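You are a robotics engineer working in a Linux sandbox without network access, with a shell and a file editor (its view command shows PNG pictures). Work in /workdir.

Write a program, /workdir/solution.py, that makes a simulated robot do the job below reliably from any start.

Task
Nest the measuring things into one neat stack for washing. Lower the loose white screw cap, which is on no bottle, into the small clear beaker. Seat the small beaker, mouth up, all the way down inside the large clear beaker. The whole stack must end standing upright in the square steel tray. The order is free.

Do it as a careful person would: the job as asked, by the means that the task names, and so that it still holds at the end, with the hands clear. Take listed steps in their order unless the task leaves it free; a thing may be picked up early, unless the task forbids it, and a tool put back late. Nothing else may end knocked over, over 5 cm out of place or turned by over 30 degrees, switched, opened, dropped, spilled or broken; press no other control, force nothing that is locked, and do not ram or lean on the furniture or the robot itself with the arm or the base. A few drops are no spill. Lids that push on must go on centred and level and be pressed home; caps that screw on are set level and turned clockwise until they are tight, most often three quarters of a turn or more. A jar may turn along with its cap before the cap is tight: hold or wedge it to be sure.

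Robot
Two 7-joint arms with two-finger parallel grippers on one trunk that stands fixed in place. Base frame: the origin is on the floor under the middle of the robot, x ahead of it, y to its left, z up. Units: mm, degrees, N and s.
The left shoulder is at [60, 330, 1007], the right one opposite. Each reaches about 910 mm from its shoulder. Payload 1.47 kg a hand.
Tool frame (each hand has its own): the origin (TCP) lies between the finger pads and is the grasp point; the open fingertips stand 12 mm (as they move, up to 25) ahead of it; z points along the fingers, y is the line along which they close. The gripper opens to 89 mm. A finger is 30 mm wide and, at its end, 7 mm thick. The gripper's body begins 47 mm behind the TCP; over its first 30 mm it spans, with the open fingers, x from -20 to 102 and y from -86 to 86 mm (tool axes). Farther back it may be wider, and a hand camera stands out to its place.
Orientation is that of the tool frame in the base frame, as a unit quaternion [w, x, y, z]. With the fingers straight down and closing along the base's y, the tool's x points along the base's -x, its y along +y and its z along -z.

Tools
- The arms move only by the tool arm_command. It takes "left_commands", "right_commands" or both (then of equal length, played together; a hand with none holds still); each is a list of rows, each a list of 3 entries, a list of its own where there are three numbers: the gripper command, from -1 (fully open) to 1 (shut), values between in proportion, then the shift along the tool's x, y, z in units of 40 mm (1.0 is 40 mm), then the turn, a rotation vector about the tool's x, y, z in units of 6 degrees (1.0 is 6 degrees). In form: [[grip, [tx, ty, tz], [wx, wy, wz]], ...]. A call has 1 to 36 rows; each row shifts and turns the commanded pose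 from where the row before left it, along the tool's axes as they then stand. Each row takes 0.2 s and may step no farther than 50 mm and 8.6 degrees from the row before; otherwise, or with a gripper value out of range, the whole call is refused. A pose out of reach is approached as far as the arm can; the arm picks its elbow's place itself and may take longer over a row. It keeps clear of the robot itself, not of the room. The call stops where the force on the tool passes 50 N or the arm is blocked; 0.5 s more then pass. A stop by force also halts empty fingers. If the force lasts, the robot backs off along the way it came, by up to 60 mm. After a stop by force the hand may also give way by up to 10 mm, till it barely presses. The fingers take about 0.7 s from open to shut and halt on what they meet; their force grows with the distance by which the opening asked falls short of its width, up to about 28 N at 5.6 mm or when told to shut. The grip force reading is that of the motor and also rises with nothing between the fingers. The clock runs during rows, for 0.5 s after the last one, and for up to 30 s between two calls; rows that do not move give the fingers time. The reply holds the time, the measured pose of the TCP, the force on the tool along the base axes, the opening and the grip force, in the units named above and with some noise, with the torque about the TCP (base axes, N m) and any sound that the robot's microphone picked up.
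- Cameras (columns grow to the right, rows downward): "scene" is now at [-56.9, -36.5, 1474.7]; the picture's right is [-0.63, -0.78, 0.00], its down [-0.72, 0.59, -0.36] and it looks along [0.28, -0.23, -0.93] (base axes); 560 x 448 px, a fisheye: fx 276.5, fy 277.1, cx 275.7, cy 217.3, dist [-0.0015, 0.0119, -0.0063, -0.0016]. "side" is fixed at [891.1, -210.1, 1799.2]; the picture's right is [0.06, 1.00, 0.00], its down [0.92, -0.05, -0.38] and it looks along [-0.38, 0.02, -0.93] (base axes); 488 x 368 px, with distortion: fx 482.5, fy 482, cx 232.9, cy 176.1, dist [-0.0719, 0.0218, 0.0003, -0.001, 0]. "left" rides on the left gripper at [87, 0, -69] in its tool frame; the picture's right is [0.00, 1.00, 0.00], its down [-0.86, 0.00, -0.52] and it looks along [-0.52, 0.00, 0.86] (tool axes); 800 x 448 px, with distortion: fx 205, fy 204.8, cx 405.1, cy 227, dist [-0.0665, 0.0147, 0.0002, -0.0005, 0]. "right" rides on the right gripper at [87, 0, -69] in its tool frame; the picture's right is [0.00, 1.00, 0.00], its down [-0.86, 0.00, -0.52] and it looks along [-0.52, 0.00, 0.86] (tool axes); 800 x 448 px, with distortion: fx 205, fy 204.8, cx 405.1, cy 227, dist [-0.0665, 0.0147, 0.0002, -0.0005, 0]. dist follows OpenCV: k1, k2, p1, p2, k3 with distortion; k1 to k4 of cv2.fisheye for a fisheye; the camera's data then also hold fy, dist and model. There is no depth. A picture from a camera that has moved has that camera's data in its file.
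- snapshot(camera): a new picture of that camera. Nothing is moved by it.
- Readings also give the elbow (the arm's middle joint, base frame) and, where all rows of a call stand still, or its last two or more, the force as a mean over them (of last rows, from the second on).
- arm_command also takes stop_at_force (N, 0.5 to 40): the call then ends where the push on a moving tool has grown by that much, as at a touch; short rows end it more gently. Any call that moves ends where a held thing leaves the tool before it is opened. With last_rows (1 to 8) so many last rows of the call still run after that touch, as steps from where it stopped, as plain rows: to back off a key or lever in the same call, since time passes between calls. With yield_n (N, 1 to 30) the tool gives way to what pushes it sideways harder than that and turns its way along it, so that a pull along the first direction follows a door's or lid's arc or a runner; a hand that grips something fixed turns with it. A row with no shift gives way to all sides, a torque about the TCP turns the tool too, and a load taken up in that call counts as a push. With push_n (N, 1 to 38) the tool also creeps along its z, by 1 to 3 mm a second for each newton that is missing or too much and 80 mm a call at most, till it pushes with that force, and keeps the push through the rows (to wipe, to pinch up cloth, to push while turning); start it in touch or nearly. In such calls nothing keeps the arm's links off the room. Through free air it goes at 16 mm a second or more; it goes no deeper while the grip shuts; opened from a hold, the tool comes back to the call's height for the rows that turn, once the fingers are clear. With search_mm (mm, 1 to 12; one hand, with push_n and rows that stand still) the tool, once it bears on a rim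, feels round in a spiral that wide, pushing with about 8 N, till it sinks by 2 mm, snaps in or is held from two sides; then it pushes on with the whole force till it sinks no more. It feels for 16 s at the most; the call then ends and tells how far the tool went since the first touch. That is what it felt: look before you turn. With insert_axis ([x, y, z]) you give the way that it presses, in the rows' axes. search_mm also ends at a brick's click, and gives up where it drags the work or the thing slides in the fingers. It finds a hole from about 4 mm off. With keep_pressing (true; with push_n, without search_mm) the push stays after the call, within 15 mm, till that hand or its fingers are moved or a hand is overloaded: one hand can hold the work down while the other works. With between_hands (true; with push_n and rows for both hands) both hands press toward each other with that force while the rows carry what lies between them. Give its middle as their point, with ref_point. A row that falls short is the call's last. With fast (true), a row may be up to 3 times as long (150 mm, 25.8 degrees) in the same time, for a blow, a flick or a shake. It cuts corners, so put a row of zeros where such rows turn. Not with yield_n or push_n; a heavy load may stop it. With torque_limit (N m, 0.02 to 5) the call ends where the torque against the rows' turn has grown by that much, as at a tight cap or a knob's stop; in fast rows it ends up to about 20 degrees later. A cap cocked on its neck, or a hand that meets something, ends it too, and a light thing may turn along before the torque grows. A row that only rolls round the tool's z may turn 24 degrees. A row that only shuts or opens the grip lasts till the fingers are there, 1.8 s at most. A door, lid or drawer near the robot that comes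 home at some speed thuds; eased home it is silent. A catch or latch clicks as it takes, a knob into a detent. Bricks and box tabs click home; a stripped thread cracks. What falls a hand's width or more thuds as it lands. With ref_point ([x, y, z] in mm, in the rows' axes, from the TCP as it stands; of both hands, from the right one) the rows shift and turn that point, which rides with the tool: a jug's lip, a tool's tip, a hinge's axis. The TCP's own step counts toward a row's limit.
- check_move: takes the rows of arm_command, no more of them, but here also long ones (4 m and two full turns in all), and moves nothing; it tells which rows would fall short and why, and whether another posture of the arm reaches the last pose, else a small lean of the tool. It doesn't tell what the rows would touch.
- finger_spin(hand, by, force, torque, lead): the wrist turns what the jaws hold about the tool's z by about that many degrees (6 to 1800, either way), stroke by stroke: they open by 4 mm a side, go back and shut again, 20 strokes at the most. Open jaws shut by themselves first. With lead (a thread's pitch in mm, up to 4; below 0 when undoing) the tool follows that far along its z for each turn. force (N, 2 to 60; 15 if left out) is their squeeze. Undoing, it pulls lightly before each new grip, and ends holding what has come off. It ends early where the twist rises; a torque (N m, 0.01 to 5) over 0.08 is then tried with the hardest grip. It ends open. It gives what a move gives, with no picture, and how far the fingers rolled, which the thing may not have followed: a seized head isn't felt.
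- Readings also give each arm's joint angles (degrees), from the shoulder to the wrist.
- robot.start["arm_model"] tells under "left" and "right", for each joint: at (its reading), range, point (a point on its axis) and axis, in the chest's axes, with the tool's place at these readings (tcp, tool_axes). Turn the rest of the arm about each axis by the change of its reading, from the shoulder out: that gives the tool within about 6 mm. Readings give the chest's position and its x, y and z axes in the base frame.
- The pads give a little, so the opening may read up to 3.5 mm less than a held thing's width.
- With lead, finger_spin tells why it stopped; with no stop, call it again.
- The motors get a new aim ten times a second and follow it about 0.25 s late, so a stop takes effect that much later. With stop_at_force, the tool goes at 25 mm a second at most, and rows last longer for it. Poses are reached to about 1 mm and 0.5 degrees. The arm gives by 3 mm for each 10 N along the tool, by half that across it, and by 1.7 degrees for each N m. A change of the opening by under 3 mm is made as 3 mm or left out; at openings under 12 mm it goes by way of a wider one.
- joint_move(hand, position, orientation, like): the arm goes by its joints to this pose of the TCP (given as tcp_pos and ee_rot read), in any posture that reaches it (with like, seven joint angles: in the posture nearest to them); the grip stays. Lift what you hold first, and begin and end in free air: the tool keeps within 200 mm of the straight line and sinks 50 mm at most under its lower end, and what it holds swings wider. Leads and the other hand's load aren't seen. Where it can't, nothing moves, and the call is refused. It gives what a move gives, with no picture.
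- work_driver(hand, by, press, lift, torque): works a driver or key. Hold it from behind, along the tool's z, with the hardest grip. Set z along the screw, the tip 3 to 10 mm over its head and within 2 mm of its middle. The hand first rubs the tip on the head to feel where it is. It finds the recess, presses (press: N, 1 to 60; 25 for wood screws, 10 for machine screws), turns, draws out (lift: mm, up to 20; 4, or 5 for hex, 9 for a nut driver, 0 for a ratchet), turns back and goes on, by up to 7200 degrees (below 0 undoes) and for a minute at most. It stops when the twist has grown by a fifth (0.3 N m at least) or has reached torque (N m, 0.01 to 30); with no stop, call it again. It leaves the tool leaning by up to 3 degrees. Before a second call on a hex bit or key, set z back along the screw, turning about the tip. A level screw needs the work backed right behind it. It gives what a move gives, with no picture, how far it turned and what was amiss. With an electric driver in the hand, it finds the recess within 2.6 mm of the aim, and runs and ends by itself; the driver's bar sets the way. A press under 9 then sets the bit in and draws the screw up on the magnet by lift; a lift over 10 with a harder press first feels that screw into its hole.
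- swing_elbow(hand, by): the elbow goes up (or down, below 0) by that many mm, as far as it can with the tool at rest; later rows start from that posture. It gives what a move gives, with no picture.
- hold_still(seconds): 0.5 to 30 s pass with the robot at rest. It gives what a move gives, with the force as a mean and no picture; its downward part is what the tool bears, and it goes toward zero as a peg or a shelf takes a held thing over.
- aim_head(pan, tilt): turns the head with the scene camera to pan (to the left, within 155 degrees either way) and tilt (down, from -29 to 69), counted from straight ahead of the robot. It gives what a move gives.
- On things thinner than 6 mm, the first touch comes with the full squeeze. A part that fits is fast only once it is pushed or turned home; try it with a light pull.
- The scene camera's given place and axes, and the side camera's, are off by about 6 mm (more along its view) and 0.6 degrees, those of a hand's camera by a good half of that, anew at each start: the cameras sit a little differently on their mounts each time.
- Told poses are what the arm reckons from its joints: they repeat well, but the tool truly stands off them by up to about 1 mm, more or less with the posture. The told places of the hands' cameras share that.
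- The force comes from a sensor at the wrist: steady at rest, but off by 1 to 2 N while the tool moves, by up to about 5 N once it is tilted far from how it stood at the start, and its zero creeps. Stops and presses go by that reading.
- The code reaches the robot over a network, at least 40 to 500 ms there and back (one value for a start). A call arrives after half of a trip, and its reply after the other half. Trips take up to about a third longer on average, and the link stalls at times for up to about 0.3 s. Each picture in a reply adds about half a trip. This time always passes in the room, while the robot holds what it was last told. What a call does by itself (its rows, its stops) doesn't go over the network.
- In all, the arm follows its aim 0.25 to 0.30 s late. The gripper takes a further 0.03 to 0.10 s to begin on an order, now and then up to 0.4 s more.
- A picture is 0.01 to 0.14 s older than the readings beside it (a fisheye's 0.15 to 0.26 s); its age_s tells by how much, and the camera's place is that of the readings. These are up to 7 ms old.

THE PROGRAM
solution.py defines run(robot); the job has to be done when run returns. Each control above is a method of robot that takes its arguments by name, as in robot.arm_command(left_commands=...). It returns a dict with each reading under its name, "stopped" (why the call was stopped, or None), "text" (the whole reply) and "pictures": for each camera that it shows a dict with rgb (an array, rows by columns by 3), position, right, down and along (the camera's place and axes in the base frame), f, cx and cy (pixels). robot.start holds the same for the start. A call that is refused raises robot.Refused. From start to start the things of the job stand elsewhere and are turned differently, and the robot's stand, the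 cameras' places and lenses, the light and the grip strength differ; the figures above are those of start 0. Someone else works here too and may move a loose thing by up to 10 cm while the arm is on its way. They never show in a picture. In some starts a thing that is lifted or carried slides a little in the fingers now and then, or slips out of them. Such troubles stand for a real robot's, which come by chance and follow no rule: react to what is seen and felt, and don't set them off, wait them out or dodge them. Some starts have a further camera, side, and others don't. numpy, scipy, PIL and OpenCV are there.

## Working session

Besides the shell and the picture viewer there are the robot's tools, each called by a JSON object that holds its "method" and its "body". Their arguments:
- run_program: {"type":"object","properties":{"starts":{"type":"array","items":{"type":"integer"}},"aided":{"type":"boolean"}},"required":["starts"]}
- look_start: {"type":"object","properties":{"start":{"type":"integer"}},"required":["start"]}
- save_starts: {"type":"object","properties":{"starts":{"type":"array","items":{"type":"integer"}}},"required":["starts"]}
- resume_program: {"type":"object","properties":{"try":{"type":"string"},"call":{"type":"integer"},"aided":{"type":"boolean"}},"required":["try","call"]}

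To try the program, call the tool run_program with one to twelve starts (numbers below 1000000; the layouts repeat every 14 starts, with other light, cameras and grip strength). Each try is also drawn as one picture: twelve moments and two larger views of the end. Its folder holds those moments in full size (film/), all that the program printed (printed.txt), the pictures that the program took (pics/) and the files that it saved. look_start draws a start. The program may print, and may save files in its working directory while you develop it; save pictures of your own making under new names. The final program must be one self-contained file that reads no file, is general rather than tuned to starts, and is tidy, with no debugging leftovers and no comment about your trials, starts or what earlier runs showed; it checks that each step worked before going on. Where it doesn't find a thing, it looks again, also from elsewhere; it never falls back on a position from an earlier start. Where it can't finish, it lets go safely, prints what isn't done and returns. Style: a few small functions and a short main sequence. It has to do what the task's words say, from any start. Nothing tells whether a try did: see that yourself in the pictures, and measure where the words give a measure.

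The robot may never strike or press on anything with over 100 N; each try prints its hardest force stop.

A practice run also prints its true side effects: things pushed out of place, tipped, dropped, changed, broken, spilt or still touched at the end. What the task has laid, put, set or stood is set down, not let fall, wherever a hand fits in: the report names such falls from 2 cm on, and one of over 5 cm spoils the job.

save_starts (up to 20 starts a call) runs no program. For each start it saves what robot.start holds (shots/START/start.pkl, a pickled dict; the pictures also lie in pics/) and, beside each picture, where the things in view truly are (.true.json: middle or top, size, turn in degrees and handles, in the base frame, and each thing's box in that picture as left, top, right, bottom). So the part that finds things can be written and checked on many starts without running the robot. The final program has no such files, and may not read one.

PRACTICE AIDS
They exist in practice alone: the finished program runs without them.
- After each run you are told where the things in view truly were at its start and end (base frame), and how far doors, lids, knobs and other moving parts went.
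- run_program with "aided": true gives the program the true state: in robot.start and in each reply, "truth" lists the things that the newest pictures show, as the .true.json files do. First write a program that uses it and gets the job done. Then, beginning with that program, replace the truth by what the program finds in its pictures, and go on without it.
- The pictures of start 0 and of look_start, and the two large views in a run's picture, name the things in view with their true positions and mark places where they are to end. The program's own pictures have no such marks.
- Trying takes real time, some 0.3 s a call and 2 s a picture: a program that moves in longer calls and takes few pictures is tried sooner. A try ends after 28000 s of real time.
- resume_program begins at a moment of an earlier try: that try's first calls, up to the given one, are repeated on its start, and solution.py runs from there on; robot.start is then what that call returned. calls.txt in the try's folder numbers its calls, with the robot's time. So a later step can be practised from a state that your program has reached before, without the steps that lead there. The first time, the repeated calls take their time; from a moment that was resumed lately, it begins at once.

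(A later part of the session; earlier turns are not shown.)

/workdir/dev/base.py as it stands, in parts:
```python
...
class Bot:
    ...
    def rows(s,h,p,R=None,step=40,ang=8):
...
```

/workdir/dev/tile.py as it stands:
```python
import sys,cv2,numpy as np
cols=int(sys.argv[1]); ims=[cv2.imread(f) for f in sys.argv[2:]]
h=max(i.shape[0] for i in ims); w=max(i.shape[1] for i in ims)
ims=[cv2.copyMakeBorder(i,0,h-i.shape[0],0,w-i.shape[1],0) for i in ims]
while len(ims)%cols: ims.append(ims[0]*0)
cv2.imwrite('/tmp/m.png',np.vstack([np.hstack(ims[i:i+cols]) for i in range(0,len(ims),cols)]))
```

```bash
cd /workdir; cut -c1-200 runs/003_start4/printed.txt | sed -n '1,56p' | grep -v "^right\|^chest"; ls runs/003_start4/pics | grep png | tr '\n' ' '; P=runs/003_start4/pics; python3 - <<'E'
import cv2,numpy as np,glob
fs=sorted(glob.glob('runs/003_start4/pics/*_left.png'))[1:]
ims=[cv2.resize(cv2.imread(f)[130:400,250:560],None,fx=1.3,fy=1.3,interpolation=cv2.INTER_CUBIC) for f in fs]
while len(ims)%4: ims.append(ims[0]*0)
cv2.imwrite('/tmp/m.png',np.vstack([np.hstack(ims[i:i+4]) for i in range(0,len(ims),4)]))
E
```

```text
t: 4.0
left_tcp_pos: [559.9, 200.1, 1000.5]
left_ee_rot: [0.001, 1.0, 0.001, -0.001]
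left_force: [-0.1, 0.1, 0.0]
left_wrist_torque: [-0.01, -0.02, 0.0]
left_opening: 88.8
left_gripper_force: 0.1
left_joint angles: [12.4, 7.9, 2.3, 101.9, -0.2, 70.3, 14.8]
left_elbow: [150.1, 308.1, 1289.9]
head pan, tilt: [7.0, 40.0]
left -> [540 260 900] at [540.4, 260.0, 898.9] F [0.0, -0.4, -0.2] open 88.8 q [4.0, 7.3, 4.5, 119.9, -0.9, 52.7, -81.0] t 7.1
left -> [560  60 900] at [559.8, 60.1, 899.8] F [-0.1, 0.1, -0.2] open 88.8 q [25.7, 22.4, 3.1, 98.7, -1.6, 59.2, 29.7] t 10.1
left jaw 0 open 0.0 gf 16.8 F [-0.1, -0.2, 0.0] at [559.6, 60.2, 899.6]
left -> [560  60 815] at [560.3, 59.4, 815.5] F [-0.2, -0.2, 0.2] open 0.0 q [25.4, 29.2, 3.2, 103.5, -1.6, 47.4, 29.3] t 12.7
stopped stopped in row 9 (left hand): the force on the tool changed by as much as was asked; the commanded pose now lies on the row's line, as far along as the tool got
left -> [560  60 785] at [559.3, 59.8, 804.0] F [-0.3, -0.1, 0.3] open 0.0 q [25.5, 30.1, 3.2, 104.1, -1.7, 45.8, 29.4] t 14.9
left -> [560  60 820] at [559.6, 59.8, 819.5] F [0.0, -0.2, -0.2] open 0.0 q [25.8, 28.6, 3.0, 103.7, -2.1, 47.7, 29.8] t 15.7
left jaw 27 open 26.7 gf 0.0 F [0.2, 0.1, -0.2] at [559.8, 59.7, 819.8]
left -> [560  60 815] at [560.6, 60.0, 815.6] F [-0.1, -0.3, -0.3] open 26.7 q [25.7, 29.0, 3.0, 103.8, -2.2, 47.1, 29.8] t 17.6
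stopped stopped in row 8 (left hand): the force on the tool changed by as much as was asked; the commanded pose now lies on the row's line, as far along as the tool got
left -> [560  60 785] at [560.1, 60.1, 804.9] F [-0.1, 0.0, 0.3] open 26.7 q [25.7, 30.1, 3.0, 104.0, -2.2, 45.9, 29.8] t 19.8
left -> [560  60 820] at [560.3, 60.4, 819.9] F [-0.3, 0.0, -0.3] open 26.7 q [25.5, 28.8, 3.1, 103.2, -1.8, 48.3, 29.9] t 20.6
left jaw 43 open 42.9 gf 0.0 F [-0.2, -0.1, -0.3] at [560.3, 60.4, 819.9]
left -> [560  60 815] at [559.9, 59.4, 814.8] F [-0.1, -0.2, 0.0] open 42.9 q [25.8, 29.1, 3.0, 103.7, -2.2, 47.1, 29.8] t 22.3
stopped stopped in row 8 (left hand): the force on the tool changed by as much as was asked; the commanded pose now lies on the row's line, as far along as the tool got
left -> [560  60 785] at [560.2, 59.8, 803.4] F [-0.2, 0.0, 0.5] open 42.9 q [25.7, 30.3, 3.0, 104.0, -2.2, 45.7, 29.8] t 24.4
left -> [560  60 820] at [559.3, 60.0, 819.7] F [-0.1, -0.1, -0.1] open 42.9 q [25.6, 28.5, 3.2, 103.7, -1.9, 47.8, 29.6] t 25.2
left jaw 70 open 70.0 gf 0.1 F [0.0, -0.2, 0.2] at [559.7, 59.4, 819.9]
left -> [560  60 815] at [560.4, 61.0, 815.4] F [0.0, -0.5, 0.1] open 70.0 q [25.4, 29.1, 3.1, 103.6, -1.9, 47.3, 29.4] t 26.9
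stopped stopped in row 12 (left hand): the force on the tool changed by as much as was asked; the commanded pose now lies on the row's line, as far along as the tool got
left -> [560  60 785] at [560.3, 59.2, 798.4] F [-0.5, -0.2, 0.8] open 70.0 q [25.7, 30.9, 3.1, 103.9, -2.1, 45.3, 29.8] t 29.9
left -> [560  60 820] at [559.7, 59.7, 820.3] F [-0.2, -0.3, 0.0] open 70.0 q [25.7, 28.4, 3.1, 104.0, -2.3, 47.4, 29.9] t 30.8
left jaw 89 open 88.8 gf 0.0 F [0.0, -0.2, 0.1] at [560.0, 59.9, 820.0]
left -> [560  60 815] at [560.2, 60.0, 814.7] F [-0.1, -0.3, 0.1] open 88.8 q [25.6, 29.2, 3.1, 103.5, -1.9, 47.4, 30.0] t 32.5
stopped stopped in row 13 (left hand): the force on the tool changed by as much as was asked; the commanded pose now lies on the row's line, as far along as the tool got
left -> [560  60 785] at [560.2, 60.4, 792.1] F [0.0, -0.4, 0.6] open 88.8 q [25.6, 31.5, 3.1, 104.1, -2.2, 44.6, 29.7] t 35.8
left -> [560  60 820] at [559.9, 60.1, 819.7] F [-0.4, -0.4, 0.2] open 88.8 q [25.7, 28.5, 3.1, 103.9, -2.3, 47.5, 29.9] t 36.7
left -> [560  60 900] at [559.2, 60.0, 900.2] F [-0.1, -0.1, 0.1] open 88.8 q [25.3, 22.1, 3.6, 99.3, -1.5, 58.7, 29.4] t 37.9
left jaw 45 open 45.2 gf 0.1 F [0.2, -0.4, 0.1] at [559.4, 59.8, 900.6]
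left -> [579 157 900] at [578.6, 156.8, 899.8] F [-0.5, -0.6, 0.0] open 45.2 q [17.7, 18.2, 0.7, 104.9, -0.1, 56.8, 18.7] t 40.2
left -> [579 157 818] at [579.6, 157.3, 817.6] F [0.1, -0.1, 0.1] open 45.2 q [17.7, 25.4, 0.7, 109.1, -0.4, 45.5, 18.9] t 41.5
left jaw 24 open 26.4 gf 17.9 F [0.1, 0.1, -0.1] at [579.3, 157.5, 817.2]
   TRUE spare screw cap [579.0, 157.0, 789.0] 0 [780.0, 798.0]
left -> [579 157 930] at [578.8, 156.8, 930.8] F [0.1, -0.2, 0.0] open 26.4 q [17.7, 16.4, 1.0, 102.1, -0.5, 61.5, 18.9] t 44.3
   TRUE spare screw cap [579.0, 157.0, 902.0] 0 [894.0, 911.0]
left -> [633 378 930] at [633.1, 378.4, 928.9] F [0.1, -0.2, -0.1] open 26.4 q [0.6, 22.0, -6.4, 94.6, 2.6, 63.5, -6.5] t 46.3
000_left.png 000_right.png 000_scene.png 000_side.png 033_left.png 035_left.png 038_left.png 040_left.png 043_left.png 046_left.png 049_left.png 051_left.png 055_left.png 057_left.png 060_left.png 062_left.png 064_left.png 067_left.png 070_left.png 072_left.png 074_left.png 
```

View /tmp/m.png

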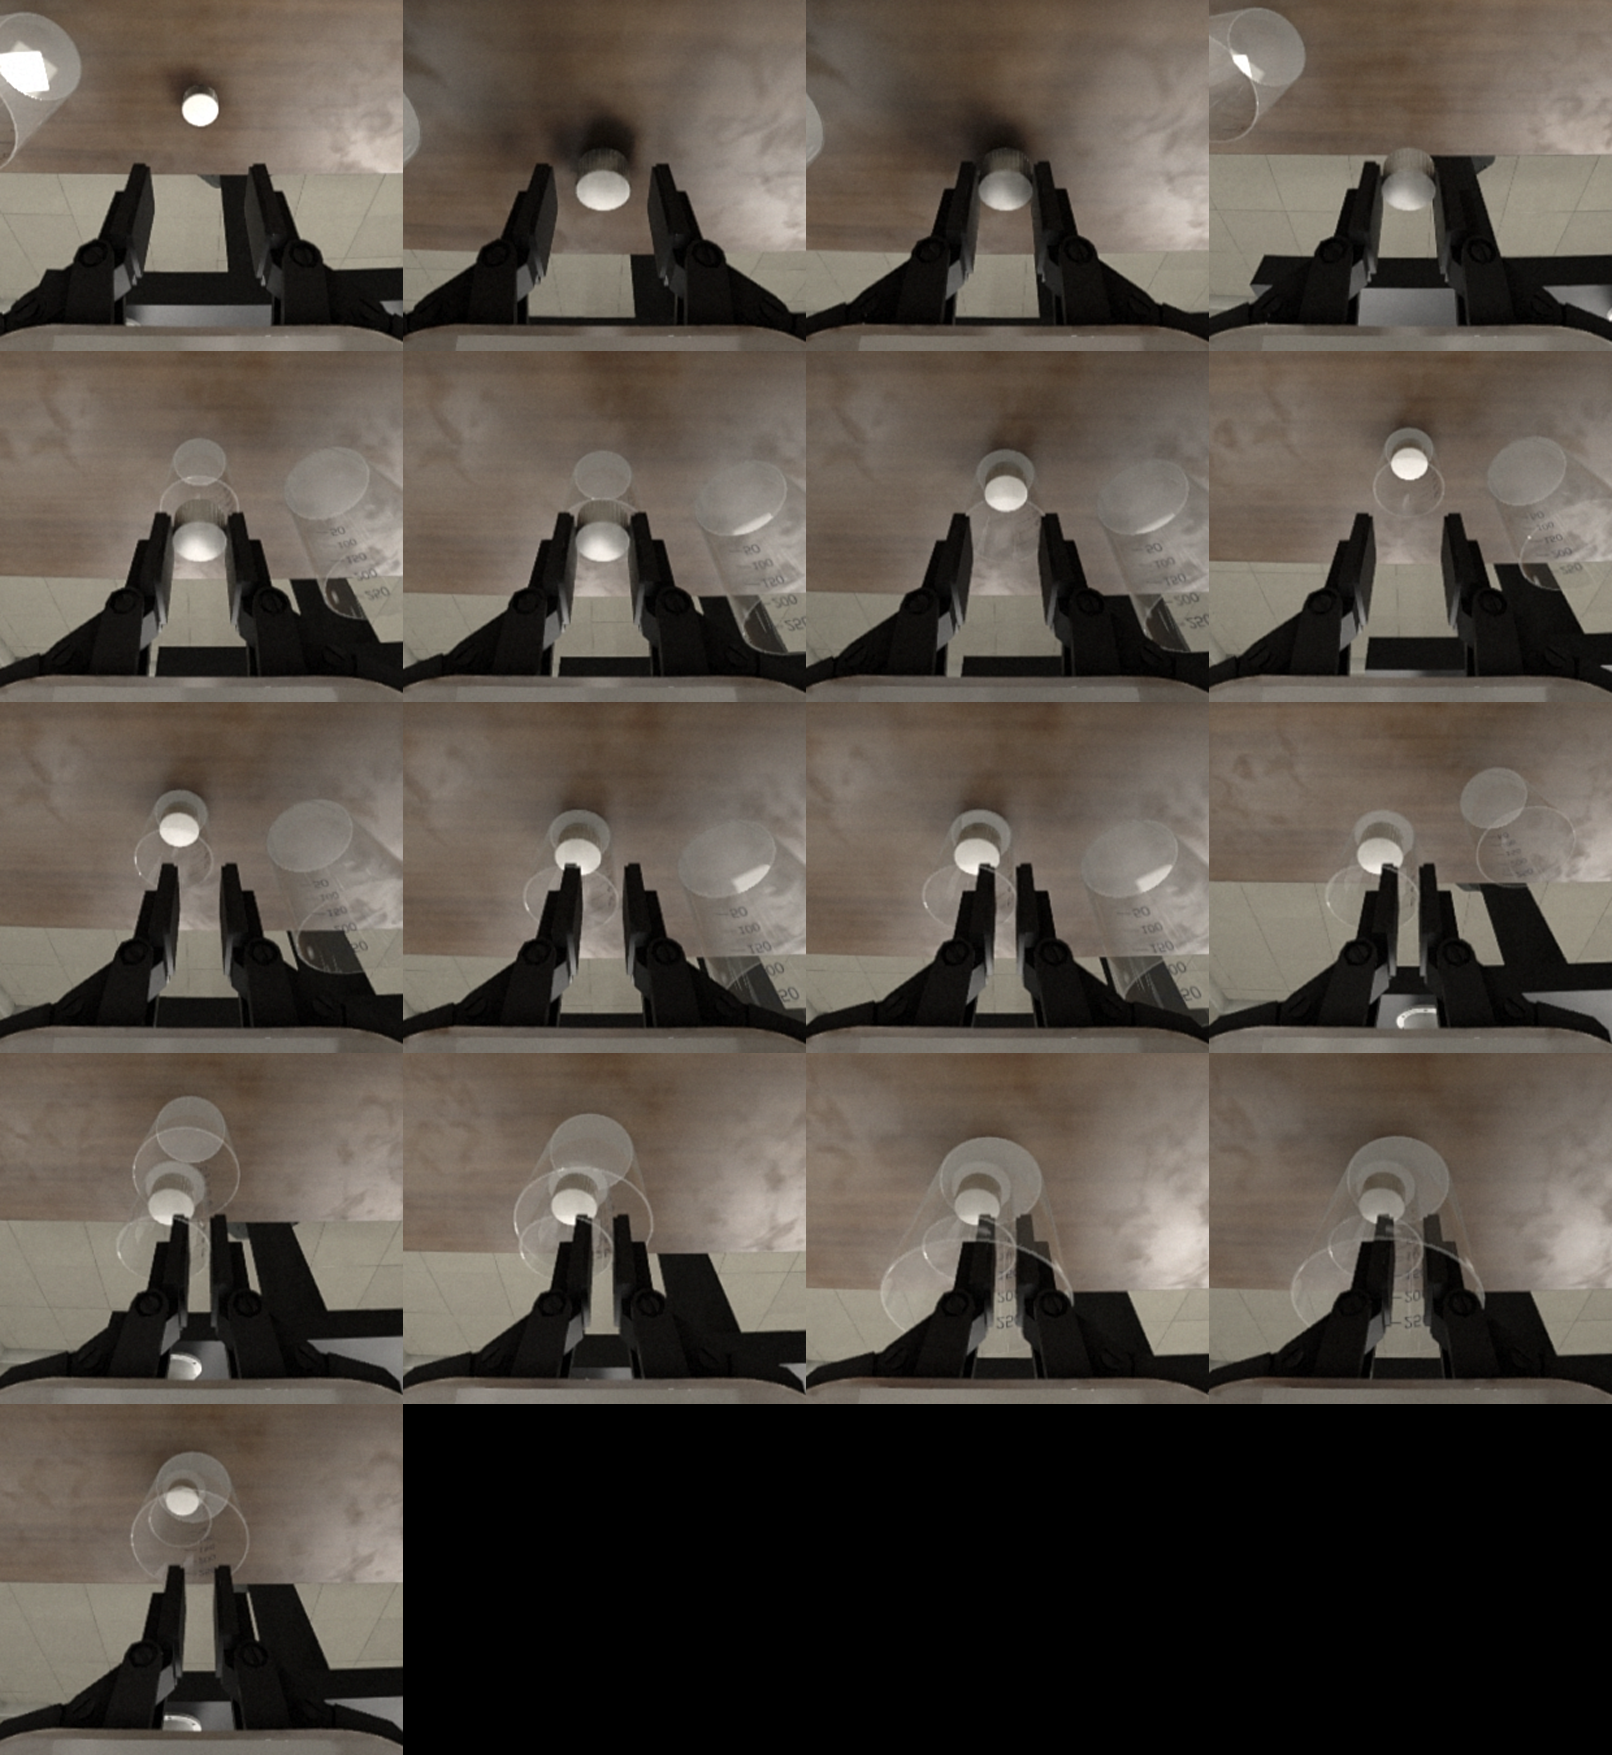

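```bash
cd /workdir
cat > dev/a1.py <<'E'
import numpy as np, cv2, pickle, json
from scipy.spatial.transform import Rotation as Rot
BENCH=780.
NAMES={'cap':'spare screw cap','small':'small beaker','large':'large beaker','tray':'drip tray'}
SIZE={'cap':(13.5,13.5,18),'small':(22,22,56),'large':(36,36,88),'tray':(114,45,21)}
SIDE={'left':1,'right':-1}
def orient(yaw,tilt): return Rot.from_euler('ZY',[yaw,-tilt],degrees=True).as_matrix()@np.diag([1.,-1,-1])
def tip(w): return np.sqrt(55**2-(w/2-9)**2)-30
def unit(deg): return np.array([np.cos(np.radians(deg)),np.sin(np.radians(deg))])
class Lost(Exception): pass
class World:
    def __init__(s,robot):
        s.robot=robot; s.T={}; s.n=0; s.note(robot.start); s.quiet=False
    def note(s,rep):
        s.last=rep
        for t in rep.get('truth',[]):
            for k,n in NAMES.items():
                if t['name']==n:
                    c=t.get('centre') or t['top']
                    new=dict(xy=np.array(c[:2]),z=c[2],tilt=t.get('tilt',0),yaw=t['yaw'],foot=t.get('foot_top_z',[780])[0])
                    old=s.T.get(k)
                    if old is not None and k!='tray' and (np.hypot(*(old['xy']-new['xy']))>1.5 or abs(old['z']-new['z'])>1.5 or abs(old['tilt']-new['tilt'])>2) or old is not None and np.hypot(*(old['xy']-new['xy']))>1.5:
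                        print('      true',k,c,'tilt',new['tilt'])
                    s.T[k]=new
        return rep
    def look(s,hand,tag=''):
        rep=s.note(s.robot.snapshot(camera=hand)); s.n+=1
        pic=dict(rep['pictures'][hand]); pic['jpg']=cv2.imencode('.png',pic.pop('rgb'))[1]
        pickle.dump(dict(pic=pic,hand=hand,tag=tag,T=s.T,rep={k:v for k,v in rep.items() if k not in('pictures','text')}),open('v%03d.pkl'%s.n,'wb'))
class Arm:
    def __init__(s,w,hand):
        s.w=w; s.hand=hand; s.side=SIDE[hand]; s.shoulder=np.array([60,330*s.side,1007.]); s.grip=-1.; s.yaw=-180.*s.side; s.tilt=0
    def read(s,k): return s.w.last[s.hand+'_'+k]
    def pos(s): return np.array(s.read('tcp_pos'))
    def bearing(s,xy): return np.degrees(np.arctan2(xy[1]-s.shoulder[1],xy[0]-s.shoulder[0]))
    def stretch(s,p,yaw,tilt):
        z=orient(yaw,tilt)[:,2]; out=np.append(unit(s.bearing(p)),0); out-=z*(out@z); out/=np.linalg.norm(out)
        return np.linalg.norm(np.array(p)-247*z-76*out-s.shoulder)
    def jump(s,p,yaw):
        q=Rot.from_matrix(orient(yaw,0)).as_quat(); az=s.bearing(p)
        s.w.note(s.w.robot.joint_move(hand=s.hand,position=list(map(float,p)),orientation=[q[3],q[0],q[1],q[2]],like=[-s.side*az,5,0,100,0,80,s.side*(yaw-az)]))
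        s.yaw,s.tilt=yaw,0; print(s.hand,'jump',s.read('tcp_pos'),s.read('joint angles'),s.w.last['t'])
    def move(s,p,yaw=None,tilt=None,step=40,**kw):
        yaw=s.yaw if yaw is None else yaw; tilt=s.tilt if tilt is None else tilt
        a=np.r_[s.pos(),s.yaw,s.tilt]; b=np.r_[p,yaw,tilt]
        n=int(max(1,np.ceil(np.linalg.norm((b-a)[:3])/step),np.ceil(np.linalg.norm((b-a)[3:])/7.5)))
        q=s.read('ee_rot'); R=Rot.from_quat(q[1:]+q[:1]).as_matrix(); rows=[]
        for i in range(1,n+1):
            c=a+(b-a)*i/n; Rn=orient(c[3],c[4])
            rows.append([s.grip,(R.T@(b-a)[:3]/n/40).tolist(),(Rot.from_matrix(R.T@Rn).as_rotvec(degrees=True)/6).tolist()]); R=Rn
        for i in range(0,n,36):
            rep=s.w.note(s.w.robot.arm_command(**{s.hand+'_commands':rows[i:i+36]},**kw))
            if rep['stopped']: break
        q=s.read('ee_rot'); R=Rot.from_quat(q[1:]+q[:1]).as_matrix()
        got=np.degrees(np.arctan2(R[1,1],R[0,1]))+90; mid=(s.yaw+yaw)/2
        s.yaw=yaw if not rep['stopped'] else mid+(got-mid+180)%360-180; s.tilt=tilt
        print(s.hand,'->',np.round(b),'err',np.round(s.pos()-b[:3],1),'F',s.read('force'),'w',s.read('opening'),'q',np.round(s.read('joint angles')),'t',rep['t'],(rep['stopped'] or '')[:110])
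        return rep['stopped']
    def to_z(s,z,**kw): return s.move([*s.pos()[:2],z],**kw)
    def jaw(s,mm):
        s.grip=float(np.clip(1-2*mm/89,-1,1)); s.w.note(s.w.robot.arm_command(**{s.hand+'_commands':[[s.grip,[0,0,0],[0,0,0]]]}))
        print(s.hand,'jaw',mm,'w',s.read('opening'),'gf',s.read('gripper_force'),'F',s.read('force')); return s.read('opening')
    def park(s):
        if s.pos()[2]<960: s.to_z(960)
        s.move([450,430*s.side,1050],-90*s.side,0)
def hand_points(w):
    P=[]
    for x0,x1,y,z in ((-15,15,w/2+13,tip(w)),(-20,20,w/2+42,-25),(-38,38,60,-47),(38,102,28,-47)):
        P+=[(x,yy,z) for x in np.linspace(x0,x1,5) for yy in np.linspace(-y,y,9)]
    return np.array(P)
def clearance(w,p,yaw,tilt,op,skip):
    P=hand_points(op)@orient(yaw,tilt).T+p; c=30
    for k,t in w.T.items():
        if k in skip: continue
        h,r,top=SIZE[k]; d=(P[:,:2]-t['xy'])@np.array([unit(t['yaw']),unit(t['yaw']+90)]).T
        d=np.linalg.norm(np.maximum(abs(d)-(h-r),0),axis=1)-r
        c=min(c,np.maximum(d,P[:,2]-BENCH-top).min())
    return c
def best_yaw(w,arm,xy,z,ztop,tilt,op,skip,off=0):
    best=None; az=arm.bearing(xy)
    for psi in (range(-150,151,15) if tilt==0 else range(-30,31,15)):
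        yaw=az+psi; c=xy+off*unit(yaw-90)
        if arm.stretch([*c,ztop],yaw,tilt)>636: continue
        cost=-clearance(w,np.r_[c,z],yaw,tilt,op,skip)+(abs(psi+arm.side*135)/30 if tilt==0 else abs(psi)/10)
        if best is None or cost<best[0]: best=(cost,yaw)
    return best
GRIP={'cap':dict(z=18-6+24.8,op=50,off=0,shut=0,top=935,tilts=(0,10)),
      'small':dict(z=56-12+24.8,op=24,off=15.6,shut=0,top=945,tilts=(0,)),
      'large':dict(z=76,op=89,off=0,shut=0,top=930,tilts=(0,10,20,30))}
def plan(w,arms,k,goal,skip):
    g=GRIP[k]; best=None
    for tilt in g['tilts']:
        for arm in arms:
            a=best_yaw(w,arm,w.T[k]['xy'],BENCH+g['z'],g['top'],tilt,g['op'],skip,g['off'])
            b=best_yaw(w,arm,goal,BENCH+g['z']+(45 if k=='cap' else 4),g['top'],tilt,g['op'],skip,g['off']/2)
            if a and b and (best is None or a[0]+b[0]+tilt/2<best[0]): best=(a[0]+b[0]+tilt/2,arm,tilt,a[1],b[1])
    return best and best[1:]
def carry(w,arms,k,dest):
    g=GRIP[k]; goal=lambda: w.T[dest]['xy'] if isinstance(dest,str) else dest
    skip=[k]+([dest] if isinstance(dest,str) else [])
    pl=plan(w,arms,k,goal(),[k])
    if not pl: return False
    arm,tilt,y0,y1=pl; print('== carry',k,dest,arm.hand,tilt,y0,y1)
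    for o in arms:
        if o is not arm and abs(o.pos()[1])<400: o.park()
    if arm.pos()[2]<g['top']-3: arm.to_z(g['top'])
    xy=w.T[k]['xy']; arm.grip=1-2*g['op']/89
    arm.move([*(xy+g['off']*unit(y0-90)),g['top']],y0,tilt); w.look(arm.hand,'over '+k)
    if np.hypot(*(w.T[k]['xy']-xy))>3: print('!! MOVED',k); return True
    zz=BENCH+SIZE[k][2]+36
    arm.move([*(xy+g['off']*unit(y0-90)),zz],y0,tilt); w.look(arm.hand,'near '+k)
    if np.hypot(*(w.T[k]['xy']-xy))>3: print('!! MOVED late',k); return True
    arm.move([*(xy+g['off']*unit(y0-90)),w.T[k]['foot']+g['z']],step=4,stop_at_force=3)
    if np.hypot(*(w.T[k]['xy']-xy))>3: print('!! MOVED very late',k); return True
    w0=arm.jaw(g['shut'])
    def held(tag):
        w.look(arm.hand,tag+' '+k); print('      rel',k,np.round(np.r_[w.T[k]['xy'],w.T[k]['foot']]-arm.pos(),1),'tilt',w.T[k]['tilt'])
        if arm.read('opening')<w0-5: print('!! LOST',k); arm.jaw(89); w.look(arm.hand,'lost'); return False
        return True
    top=g['top'] if k!='large' else 915
    arm.to_z(top,step=20)
    if not held('lifted'): return True
    off=8.5 if k=='small' and dest is 'large' else g['off']
    xy=goal().copy()
    arm.move([*(xy+off*unit(y1-90)),top],y1,step=25)
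    if not held('arrived'): return True
    if np.hypot(*(goal()-xy))>3:
        print('!! GOAL MOVED'); xy=goal().copy(); arm.move([*(xy+off*unit(y1-90)),top],y1,step=25)
    z={'small':BENCH+56+24.8,'large':BENCH+g['z']+4,'tray':BENCH+g['z']+4}[dest] if isinstance(dest,str) else BENCH+g['z']
    if dest is 'small':
        arm.move([*xy,z+25],step=20)
        if not held('above'): return True
    arm.move([*(xy+off*unit(y1-90)),z-5],step=4,stop_at_force=3)
    held('down')
    arm.jaw({'cap':33,'small':15,'large':89}[k])
    arm.to_z(g['top'],step=20); w.look(arm.hand,'after '+k)
    return True
def inside(w,a,b,r): return np.hypot(*(w.T[a]['xy']-w.T[b]['xy']))<r
def spot(w,arms,k,near):
    best=None
    for x in range(540,680,20):
        for y in range(-100,300,20):
            p=np.array([x,y],float)
            if min(np.hypot(*(p-t['xy']))-SIZE[j][0]*(1.25 if j=='tray' else 1) for j,t in w.T.items() if j!=k and not inside(w,j,k,15))<70: continue
            c=np.hypot(*(p-near))
            if best is None or c<best[0]: best=(c,p)
    return best[1]
def run(robot):
    w=World(robot); arms=[Arm(w,'left'),Arm(w,'right')]
    for a in arms: a.jump([450,430*a.side,1080],-145*a.side)
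    for a in arms[::-1]:
        s=a.side
        for p,yaw in (([520,400*s,1030],-150),([530,130*s,1010],-180),([590,60*s,980],-90),([620,200*s,970],0),([600,200*s,970],80)):
            a.move(p,yaw*s,0); w.look(a.hand,'survey')
        if s<0: a.park()
    for i in range(9):
        if any(w.T[k]['tilt']>20 for k in('small','large')) or w.T['cap']['z']<700: print('!! TIPPED',w.T); break
        if not inside(w,'cap','small',12):
            if not carry(w,arms,'cap','small'): print('no plan cap'); carry(w,arms,'cap',spot(w,arms,'cap',np.array([560,0])))
        elif not inside(w,'small','large',16):
            if not carry(w,arms,'small','large'): print('no plan small'); carry(w,arms,'large',spot(w,arms,'large',np.array([560,50])))
        elif not inside(w,'large','tray',40):
            if not carry(w,arms,'large','tray'): print('no plan large'); carry(w,arms,'large',spot(w,arms,'large',np.array([560,0])))
        else: print('DONE'); break
E
sed -i "s/dest is 'large'/str(dest)=='large'/; s/dest is 'small'/str(dest)=='small'/" dev/a1.py; cp dev/a1.py solution.py
```

```text
(no output)
```

{"method": "run_program", "body": {"starts": [0,1], "aided": true}}

```text
start 0: the program crashed; ended at 8 s after 4 calls; force stops 0; side effects: none; picture: runs/004_start0/film.png
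truly, at the start (base frame, mm): spare screw cap middle [658.0, -67.0, 789.0], turned -155.0 degrees; beaker small top [622.0, 25.0, 784.0], turned 69.0 degrees; small beaker middle [622.0, 25.0, 808.0], turned 69.0 degrees; beaker top [739.0, 0.0, 784.0], turned -53.0 degrees; large beaker middle [739.0, 0.0, 824.0], turned -53.0 degrees; drip tray top [673.0, -447.0, 784.0], turned -98.0 degrees
truly, at the end (base frame, mm): spare screw cap middle [658.0, -67.0, 789.0], turned -155.0 degrees; beaker small top [622.0, 25.0, 784.0], turned 69.0 degrees; small beaker middle [622.0, 25.0, 808.0], turned 69.0 degrees; beaker top [739.0, 0.0, 784.0], turned -53.0 degrees; large beaker middle [739.0, 0.0, 824.0], turned -53.0 degrees; drip tray top [673.0, -447.0, 784.0], turned -98.0 degrees; drip tray middle [673.0, -447.0, 791.0], turned -98.0 degrees; clear square bottle pump head middle [853.0, 435.0, 916.0], slid to -0.0 (shut 0.0, open 5.0); short treatment pump middle [853.0, 435.0, 848.0], turned -78.0 degrees
truly, parts that move: clear square bottle pump head slides from 0 (shut) to 5 (open) mm: -0 at the start, -0 to -0 on the way, -0 at the end
left jump [449.9, 431.0, 1079.5] [-0.5, -15.2, -12.0, 113.8, -3.2, 80.9, -156.7] 2.0
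right jump [450.1, -430.4, 1080.1] [-0.4, -15.1, -12.1, 113.7, -3.1, 81.1, -156.7] 4.6
right -> [ 520 -400 1030  150    0] err [ 0.1  0.  -0.3] F [-0.1, -0.2, 0.4] w 89.0 q [   2.   -3.  -11.  109.   -0.   73. -158.] t 6.9 
Traceback (most recent call last):
  File "solution.py", line 154, in run
    a.move(p,yaw*s,0); w.look(a.hand,'survey')
    ~~~~~~^^^^^^^^^^^
  File "solution.py", line 45, in move
    a=np.r_[s.pos(),s.yaw,s.tilt]; b=np.r_[p,yaw,tilt]
            ~~~~~^^
  File "solution.py", line 34, in pos
    def pos(s): return np.array(s.read('tcp_pos'))
                                ~~~~~~^^^^^^^^^^^
  File "solution.py", line 33, in read
    def read(s,k): return s.w.last[s.hand+'_'+k]
                          ~~~~~~~~^^^^^^^^^^^^^^
KeyError: 'right_tcp_pos'

start 1: the program crashed; ended at 12 s after 4 calls; force stops 0; side effects: none; picture: runs/004_start1/film.png
truly, at the start (base frame, mm): spare screw cap middle [743.0, 274.0, 789.0], turned -37.0 degrees; beaker small top [547.0, 150.0, 784.0], turned -121.0 degrees; small beaker middle [547.0, 150.0, 808.0], turned -121.0 degrees; beaker top [662.0, 19.0, 784.0], turned 74.0 degrees; large beaker middle [662.0, 19.0, 824.0], turned 74.0 degrees; drip tray top [653.0, -241.0, 784.0], turned -155.0 degrees
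truly, at the end (base frame, mm): spare screw cap middle [743.0, 274.0, 789.0], turned -37.0 degrees; beaker small top [547.0, 150.0, 784.0], turned -121.0 degrees; small beaker middle [547.0, 150.0, 808.0], turned -121.0 degrees; beaker top [662.0, 19.0, 784.0], turned 74.0 degrees; large beaker middle [662.0, 19.0, 824.0], turned 74.0 degrees; drip tray top [653.0, -241.0, 784.0], turned -155.0 degrees; drip tray middle [653.0, -241.0, 791.0], turned -155.0 degrees; stirring paddle middle [745.0, -560.0, 784.0], turned -87.0 degrees; clear square bottle pump head middle [803.0, 535.0, 916.0], slid to -0.0 (shut 0.0, open 5.0); short treatment pump middle [803.0, 535.0, 848.0], turned -78.0 degrees; treatment pump middle [700.0, -750.0, 853.0], turned -90.0 degrees; lotion sample bottle middle [700.0, -750.0, 842.0], turned -90.0 degrees; funnel middle [860.0, -576.0, 819.0], turned -60.0 degrees; square bottle middle [803.0, 535.0, 838.0], turned -78.0 degrees
truly, parts that move: clear square bottle pump head slides from 0 (shut) to 5 (open) mm: -0 at the start, -0 to -0 on the way, -0 at the end; clear lotion sample bottle pump head slides from 0 (shut) to 5 (open) mm: -0 at the start, -0 to -0 on the way, -0 at the end
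left jump [449.9, 429.7, 1080.0] [0.2, -15.1, -12.5, 113.6, -3.3, 81.3, -156.5] 6.7
right jump [449.5, -430.4, 1080.0] [-0.8, -15.0, -11.7, 113.6, -3.1, 81.3, -156.6] 9.2
right -> [ 520 -400 1030  150    0] err [1.3 1.  0.5] F [0.1, 0.0, 0.2] w 88.8 q [   2.   -2.  -10.  109.   -0.   73. -158.] t 10.8 
Traceback (most recent call last):
  File "solution.py", line 154, in run
    a.move(p,yaw*s,0); w.look(a.hand,'survey')
    ~~~~~~^^^^^^^^^^^
  File "solution.py", line 45, in move
    a=np.r_[s.pos(),s.yaw,s.tilt]; b=np.r_[p,yaw,tilt]
            ~~~~~^^
  File "solution.py", line 34, in pos
    def pos(s): return np.array(s.read('tcp_pos'))
                                ~~~~~~^^^^^^^^^^^
  File "solution.py", line 33, in read
    def read(s,k): return s.w.last[s.hand+'_'+k]
                          ~~~~~~~~^^^^^^^^^^^^^^
KeyError: 'right_tcp_pos'
```

```bash
cd /workdir; python3 - <<'E'
s=open('dev/a1.py').read()
s=s.replace("        s.last=rep\n","        s.last.update(rep)\n").replace("s.robot=robot; s.T={};","s.robot=robot; s.last={}; s.T={};")
s=s.replace("rep={k:v for k,v in rep.items() if","rep={k:v for k,v in s.last.items() if")
s=s.replace("BENCH=780.\n","""BENCH=780.
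import builtins
LOG=open('log.txt','w')
def print(*a):
    builtins.print(*a,file=LOG,flush=True)
    if str(a[0])[:2] in('!!','DO','no'): builtins.print(*a)
""")
open('dev/a1.py','w').write(s)
E
cp dev/a1.py solution.py
```

```text
(no output)
```

{"method": "run_program", "body": {"starts": [0,1], "aided": true}}

```text
start 0: the program ran to its end; ended at 113 s after 59 calls; force stops 0; side effects: beaker tipped; picture: runs/005_start0/film.png
truly, at the start (base frame, mm): spare screw cap middle [658.0, -67.0, 789.0], turned -155.0 degrees; beaker small top [622.0, 25.0, 784.0], turned 69.0 degrees; small beaker middle [622.0, 25.0, 808.0], turned 69.0 degrees; beaker top [739.0, 0.0, 784.0], turned -53.0 degrees; large beaker middle [739.0, 0.0, 824.0], turned -53.0 degrees; drip tray top [673.0, -447.0, 784.0], turned -98.0 degrees
truly, at the end (base frame, mm): spare screw cap middle [622.0, 25.0, 793.0], turned 120.0 degrees; beaker small top [622.0, 25.0, 784.0], turned 69.0 degrees; small beaker middle [622.0, 25.0, 808.0], turned 69.0 degrees; beaker top [390.0, 242.0, 34.0], turned -26.0 degrees; large beaker middle [410.0, 277.0, 36.0], turned -26.0 degrees; drip tray top [673.0, -447.0, 784.0], turned -98.0 degrees; drip tray middle [673.0, -447.0, 791.0], turned -98.0 degrees; round bottle middle [867.0, 111.0, 799.0], turned 2.0 degrees; round bottle middle [905.0, 111.0, 799.0], turned 2.0 degrees; round bottle middle [908.0, -34.0, 799.0], turned 103.0 degrees
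truly, parts that move: clear square bottle pump head slides from 0 (shut) to 5 (open) mm: -0 at the start, -0 to -0 on the way, -0 at the end; clear round bottle pump head slides from 0 (shut) to 5 (open) mm: -0 at the start, -0 to -0 on the way, -0 at the end
no plan small
!! TIPPED {'cap': {'xy': array([622.,  25.]), 'z': 793.0, 'tilt': 0, 'yaw': 120.0, 'foot': 784.0}, 'small': {'xy': array([622.,  25.]), 'z': 808.0, 'tilt': 0, 'yaw': 69.0, 'foot': 780.0}, 'large': {'xy': array([337., 300.]), 'z': 38.0, 'tilt': 84, 'yaw': -32.0, 'foot': -13.0}, 'tray': {'xy': array([ 673., -447.]), 'z': 791.0, 'tilt': 0, 'yaw': -98.0, 'foot': 780.0}}

start 1: the program ran to its end; ended at 149 s after 78 calls; force stops 0; side effects: none; picture: runs/005_start1/film.png
truly, at the start (base frame, mm): spare screw cap middle [743.0, 274.0, 789.0], turned -37.0 degrees; beaker small top [547.0, 150.0, 784.0], turned -121.0 degrees; small beaker middle [547.0, 150.0, 808.0], turned -121.0 degrees; beaker top [662.0, 19.0, 784.0], turned 74.0 degrees; large beaker middle [662.0, 19.0, 824.0], turned 74.0 degrees; drip tray top [653.0, -241.0, 784.0], turned -155.0 degrees
truly, at the end (base frame, mm): spare screw cap middle [650.0, -249.0, 801.0], turned -73.0 degrees; beaker small top [651.0, -251.0, 792.0], turned -151.0 degrees; small beaker middle [651.0, -251.0, 816.0], turned -151.0 degrees; beaker top [653.0, -243.0, 788.0], turned 53.0 degrees; large beaker middle [653.0, -243.0, 828.0], turned 53.0 degrees; drip tray top [653.0, -241.0, 784.0], turned -155.0 degrees; drip tray middle [653.0, -241.0, 791.0], turned -155.0 degrees; stirring paddle middle [745.0, -560.0, 784.0], turned -87.0 degrees; round bottle middle [858.0, 66.0, 799.0], turned 103.0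 degrees; overcap middle [803.0, 535.0, 914.0], turned -78.0 degrees; clear square bottle pump head middle [803.0, 535.0, 916.0], slid to -0.0 (shut 0.0, open 5.0); short treatment pump middle [803.0, 535.0, 848.0], turned -78.0 degrees; funnel middle [860.0, -576.0, 819.0], turned -60.0 degrees; square bottle middle [803.0, 535.0, 838.0], turned -78.0 degrees; treatment pump middle [868.0, 69.0, 799.0], turned 103.0 degrees; scale tare key middle [1074.0, -320.0, 803.0], slid to -0.0 (shut 0.0, open 2.0)
truly, parts that move: clear square bottle pump head slides from 0 (shut) to 5 (open) mm: -0 at the start, -0 to -0 on the way, -0 at the end; clear lotion sample bottle pump head slides from 0 (shut) to 5 (open) mm: -0 at the start, -0 to -0 on the way, -0 at the end; clear round bottle pump head slides from 0 (shut) to 5 (open) mm: -0 at the start, -0 to -0 on the way, -0 at the end; scale tare key slides from 0 (shut) to 2 (open) mm: -0 at the start, -0 to -0 on the way, -0 at the end
!! MOVED late cap
DONE
```

```bash
cd /workdir; tail -n +28 runs/005_start0/log.txt | cut -c1-230 | head -50; echo; grep -n -B8 -A3 "MOVED" runs/005_start1/log.txt | cut -c1-200
```

```text
right -> [622.  25. 886. 167.   0.] err [-0.6  0.2  1. ] F [-0.4, -0.6, 0.7] w 26.2 q [  21.   45.   19.   67.  -13.   70. -129.] t 74.5 
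      rel cap [ -0.4  -0.2 -37.8] tilt 1
      true cap [622.0, 25.0, 833.0] tilt 0
right -> [622.  25. 856. 167.   0.] err [0.1 0.  5.3] F [-0.4, -0.4, 0.8] w 26.2 q [  21.   47.   18.   68.  -14.   67. -128.] t 77.7 stopped in row 8 (right hand): the force on the tool changed by as much as was asked; the comman
      rel cap [ -0.1   0.  -37.1] tilt 0
      true cap [622.0, 25.0, 793.0] tilt 0
right jaw 33 w 32.6 gf 0.1 F [-0.3, -0.3, 0.2]
right -> [622.  25. 935. 167.   0.] err [0.  0.4 0.4] F [0.0, -0.1, 0.0] w 32.6 q [  22.   44.   19.   60.  -13.   78. -129.] t 81.2 
no plan small
== carry large [540.  80.] left 20 -25.920161461608 -27.512002623851455
right -> [622.  26. 960. 167.   0.] err [ 0.1 -0.6 -0.4] F [-0.3, -0.2, 0.6] w 32.6 q [  22.   44.   19.   56.  -13.   82. -129.] t 83.0 
right -> [ 450 -430 1050   90    0] err [-0.1  0.4 -1.2] F [-0.3, -0.1, 0.2] w 32.6 q [ -11.  -15.   -3.  119.   -0.   76. -104.] t 87.3 
left -> [739.   0. 930. -26.  20.] err [-0.6  0.1 -0.9] F [0.0, 0.2, -0.2] w 89.0 q [ 41.  50. -27.  60.  25.  55. -11.] t 91.1 
left -> [739.   0. 904. -26.  20.] err [0.2 0.3 0.2] F [-0.1, 0.1, -0.1] w 89.0 q [ 41.  50. -26.  64.  26.  51. -12.] t 92.9 
left -> [739.   0. 856. -26.  20.] err [ 0.3  0.2 -0.1] F [-0.2, 0.0, 0.5] w 89.0 q [ 42.  54. -27.  66.  29.  45. -14.] t 97.0 
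left jaw 0 w 69.4 gf 28.1 F [-0.2, 0.1, 0.4]
      true large [739.0, 1.0, 882.0] tilt 1
left -> [739.   0. 915. -26.  20.] err [-0.1  0.5 -0.5] F [-0.3, 0.1, 0.2] w 69.4 q [ 42.  51. -28.  62.  26.  53. -12.] t 100.6 
      rel large [ -0.2  -0.7 -76.5] tilt 1
      true large [539.0, 79.0, 883.0] tilt 0
left -> [540.  80. 915. -28.  20.] err [-0.6 -1.2  0.8] F [0.0, -0.2, -0.5] w 69.4 q [ 67.   7. -39. 127.   9.  28.  -6.] t 103.8 
      rel large [ -0.4   0.2 -76.8] tilt 0
      true large [540.0, 80.0, 824.0] tilt 0
left -> [540.  80. 851. -28.  20.] err [0.6 0.  5.4] F [-0.1, 0.1, 1.2] w 69.4 q [ 61.  14. -33. 129.  20.  20. -15.] t 108.7 stopped in row 17 (left hand): the force on the tool changed by as much as was asked; the commanded pose
      rel large [ -0.6   0.  -76.4] tilt 0
      true large [529.0, 81.0, 820.0] tilt 16
left jaw 89 w 89.0 gf 0.4 F [-0.2, -0.2, 0.5]
      true large [218.0, 227.0, 62.0] tilt 18
left -> [541.  80. 930. -27.  20.] err [-0.2  0.5 -0.3] F [-0.2, 0.2, 0.3] w 89.0 q [ 65.   5. -38. 126.   6.  30.  -4.] t 112.5 
      true large [337.0, 300.0, 38.0] tilt 84
!! TIPPED {'cap': {'xy': array([622.,  25.]), 'z': 793.0, 'tilt': 0, 'yaw': 120.0, 'foot': 784.0}, 'small': {'xy': array([622.,  25.]), 'z': 808.0, 'tilt': 0, 'yaw': 69.0, 'foot': 780.0}, 'large': {'xy': array([337., 300.]), 'z': 

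10-left -> [ 530  130 1010 -180    0] err [-0.2 -0.2  0.9] F [0.2, 0.3, 0.0] w 88.8 q [  18.    6.    6.  102.   -0.   72. -157.] t 37.5 
11-left -> [590  60 980 -90   0] err [-0.5 -0.8  0.1] F [0.2, 0.0, 0.0] w 88.8 q [ 27.  24.  -0.  83.  -0.  73. -63.] t 41.6 
12-left -> [620 200 970   0   0] err [ 0.6 -0.2 -0.5] F [0.2, -0.2, -0.1] w 88.8 q [ 25.  21. -15.  90.   6.  70.   9.] t 46.5 
13-left -> [600 200 970  80   0] err [ 0.   0.1 -0.8] F [0.1, -0.2, -0.1] w 88.8 q [ 37.  18. -27.  96.   9.  68.  88.] t 50.3 
14-== carry cap small left 0 -139.6872658786392 -155.28480933553837
15-left -> [ 743.  274.  935. -140.    0.] err [ 0.2 -0.7  1.1] F [0.1, -0.3, -0.4] w 50.0 q [   2.   51.    7.   46.   -5.   83. -133.] t 57.9 
16-      true cap [704.0, 307.0, 789.0] tilt 0
17-left -> [ 743.  274.  834. -140.    0.] err [ 0.4 -0.2  0.8] F [-0.1, -0.1, -0.3] w 50.0 q [   1.   53.    7.   60.   -6.   67. -132.] t 61.0 
18:!! MOVED late cap
19-== carry cap small left 0 -137.04540848888723 -155.28480933553837
20-left -> [ 743.  274.  935. -140.    0.] err [-1.   0.9 -0.4] F [-0.1, 0.2, -0.6] w 50.0 q [   1.   50.    8.   48.   -6.   82. -133.] t 63.6 
21-left -> [ 704.  307.  935. -137.    0.] err [ 1.2 -0.7 -0.5] F [-0.2, -0.2, -0.2] w 50.0 q [  -3.   38.    8.   70.   -5.   73. -133.] t 65.8 
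```

View /workdir/runs/005_start0/film.png

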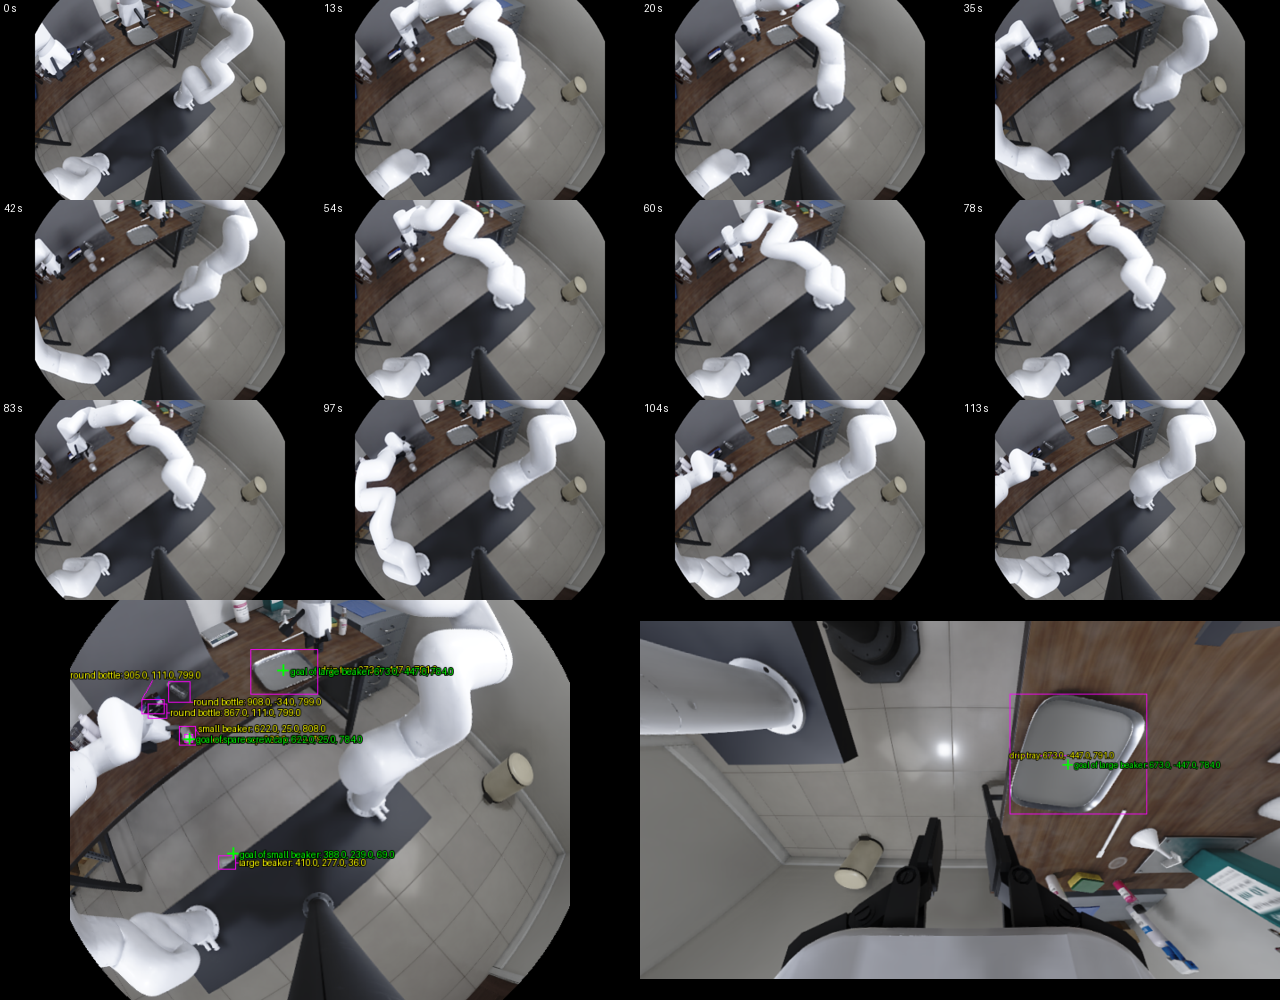

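```bash
cd /workdir; sed -i 's/for x in range(540,680,20)/for x in range(600,680,20)/' dev/a1.py; cp dev/a1.py solution.py
```

```text
(no output)
```

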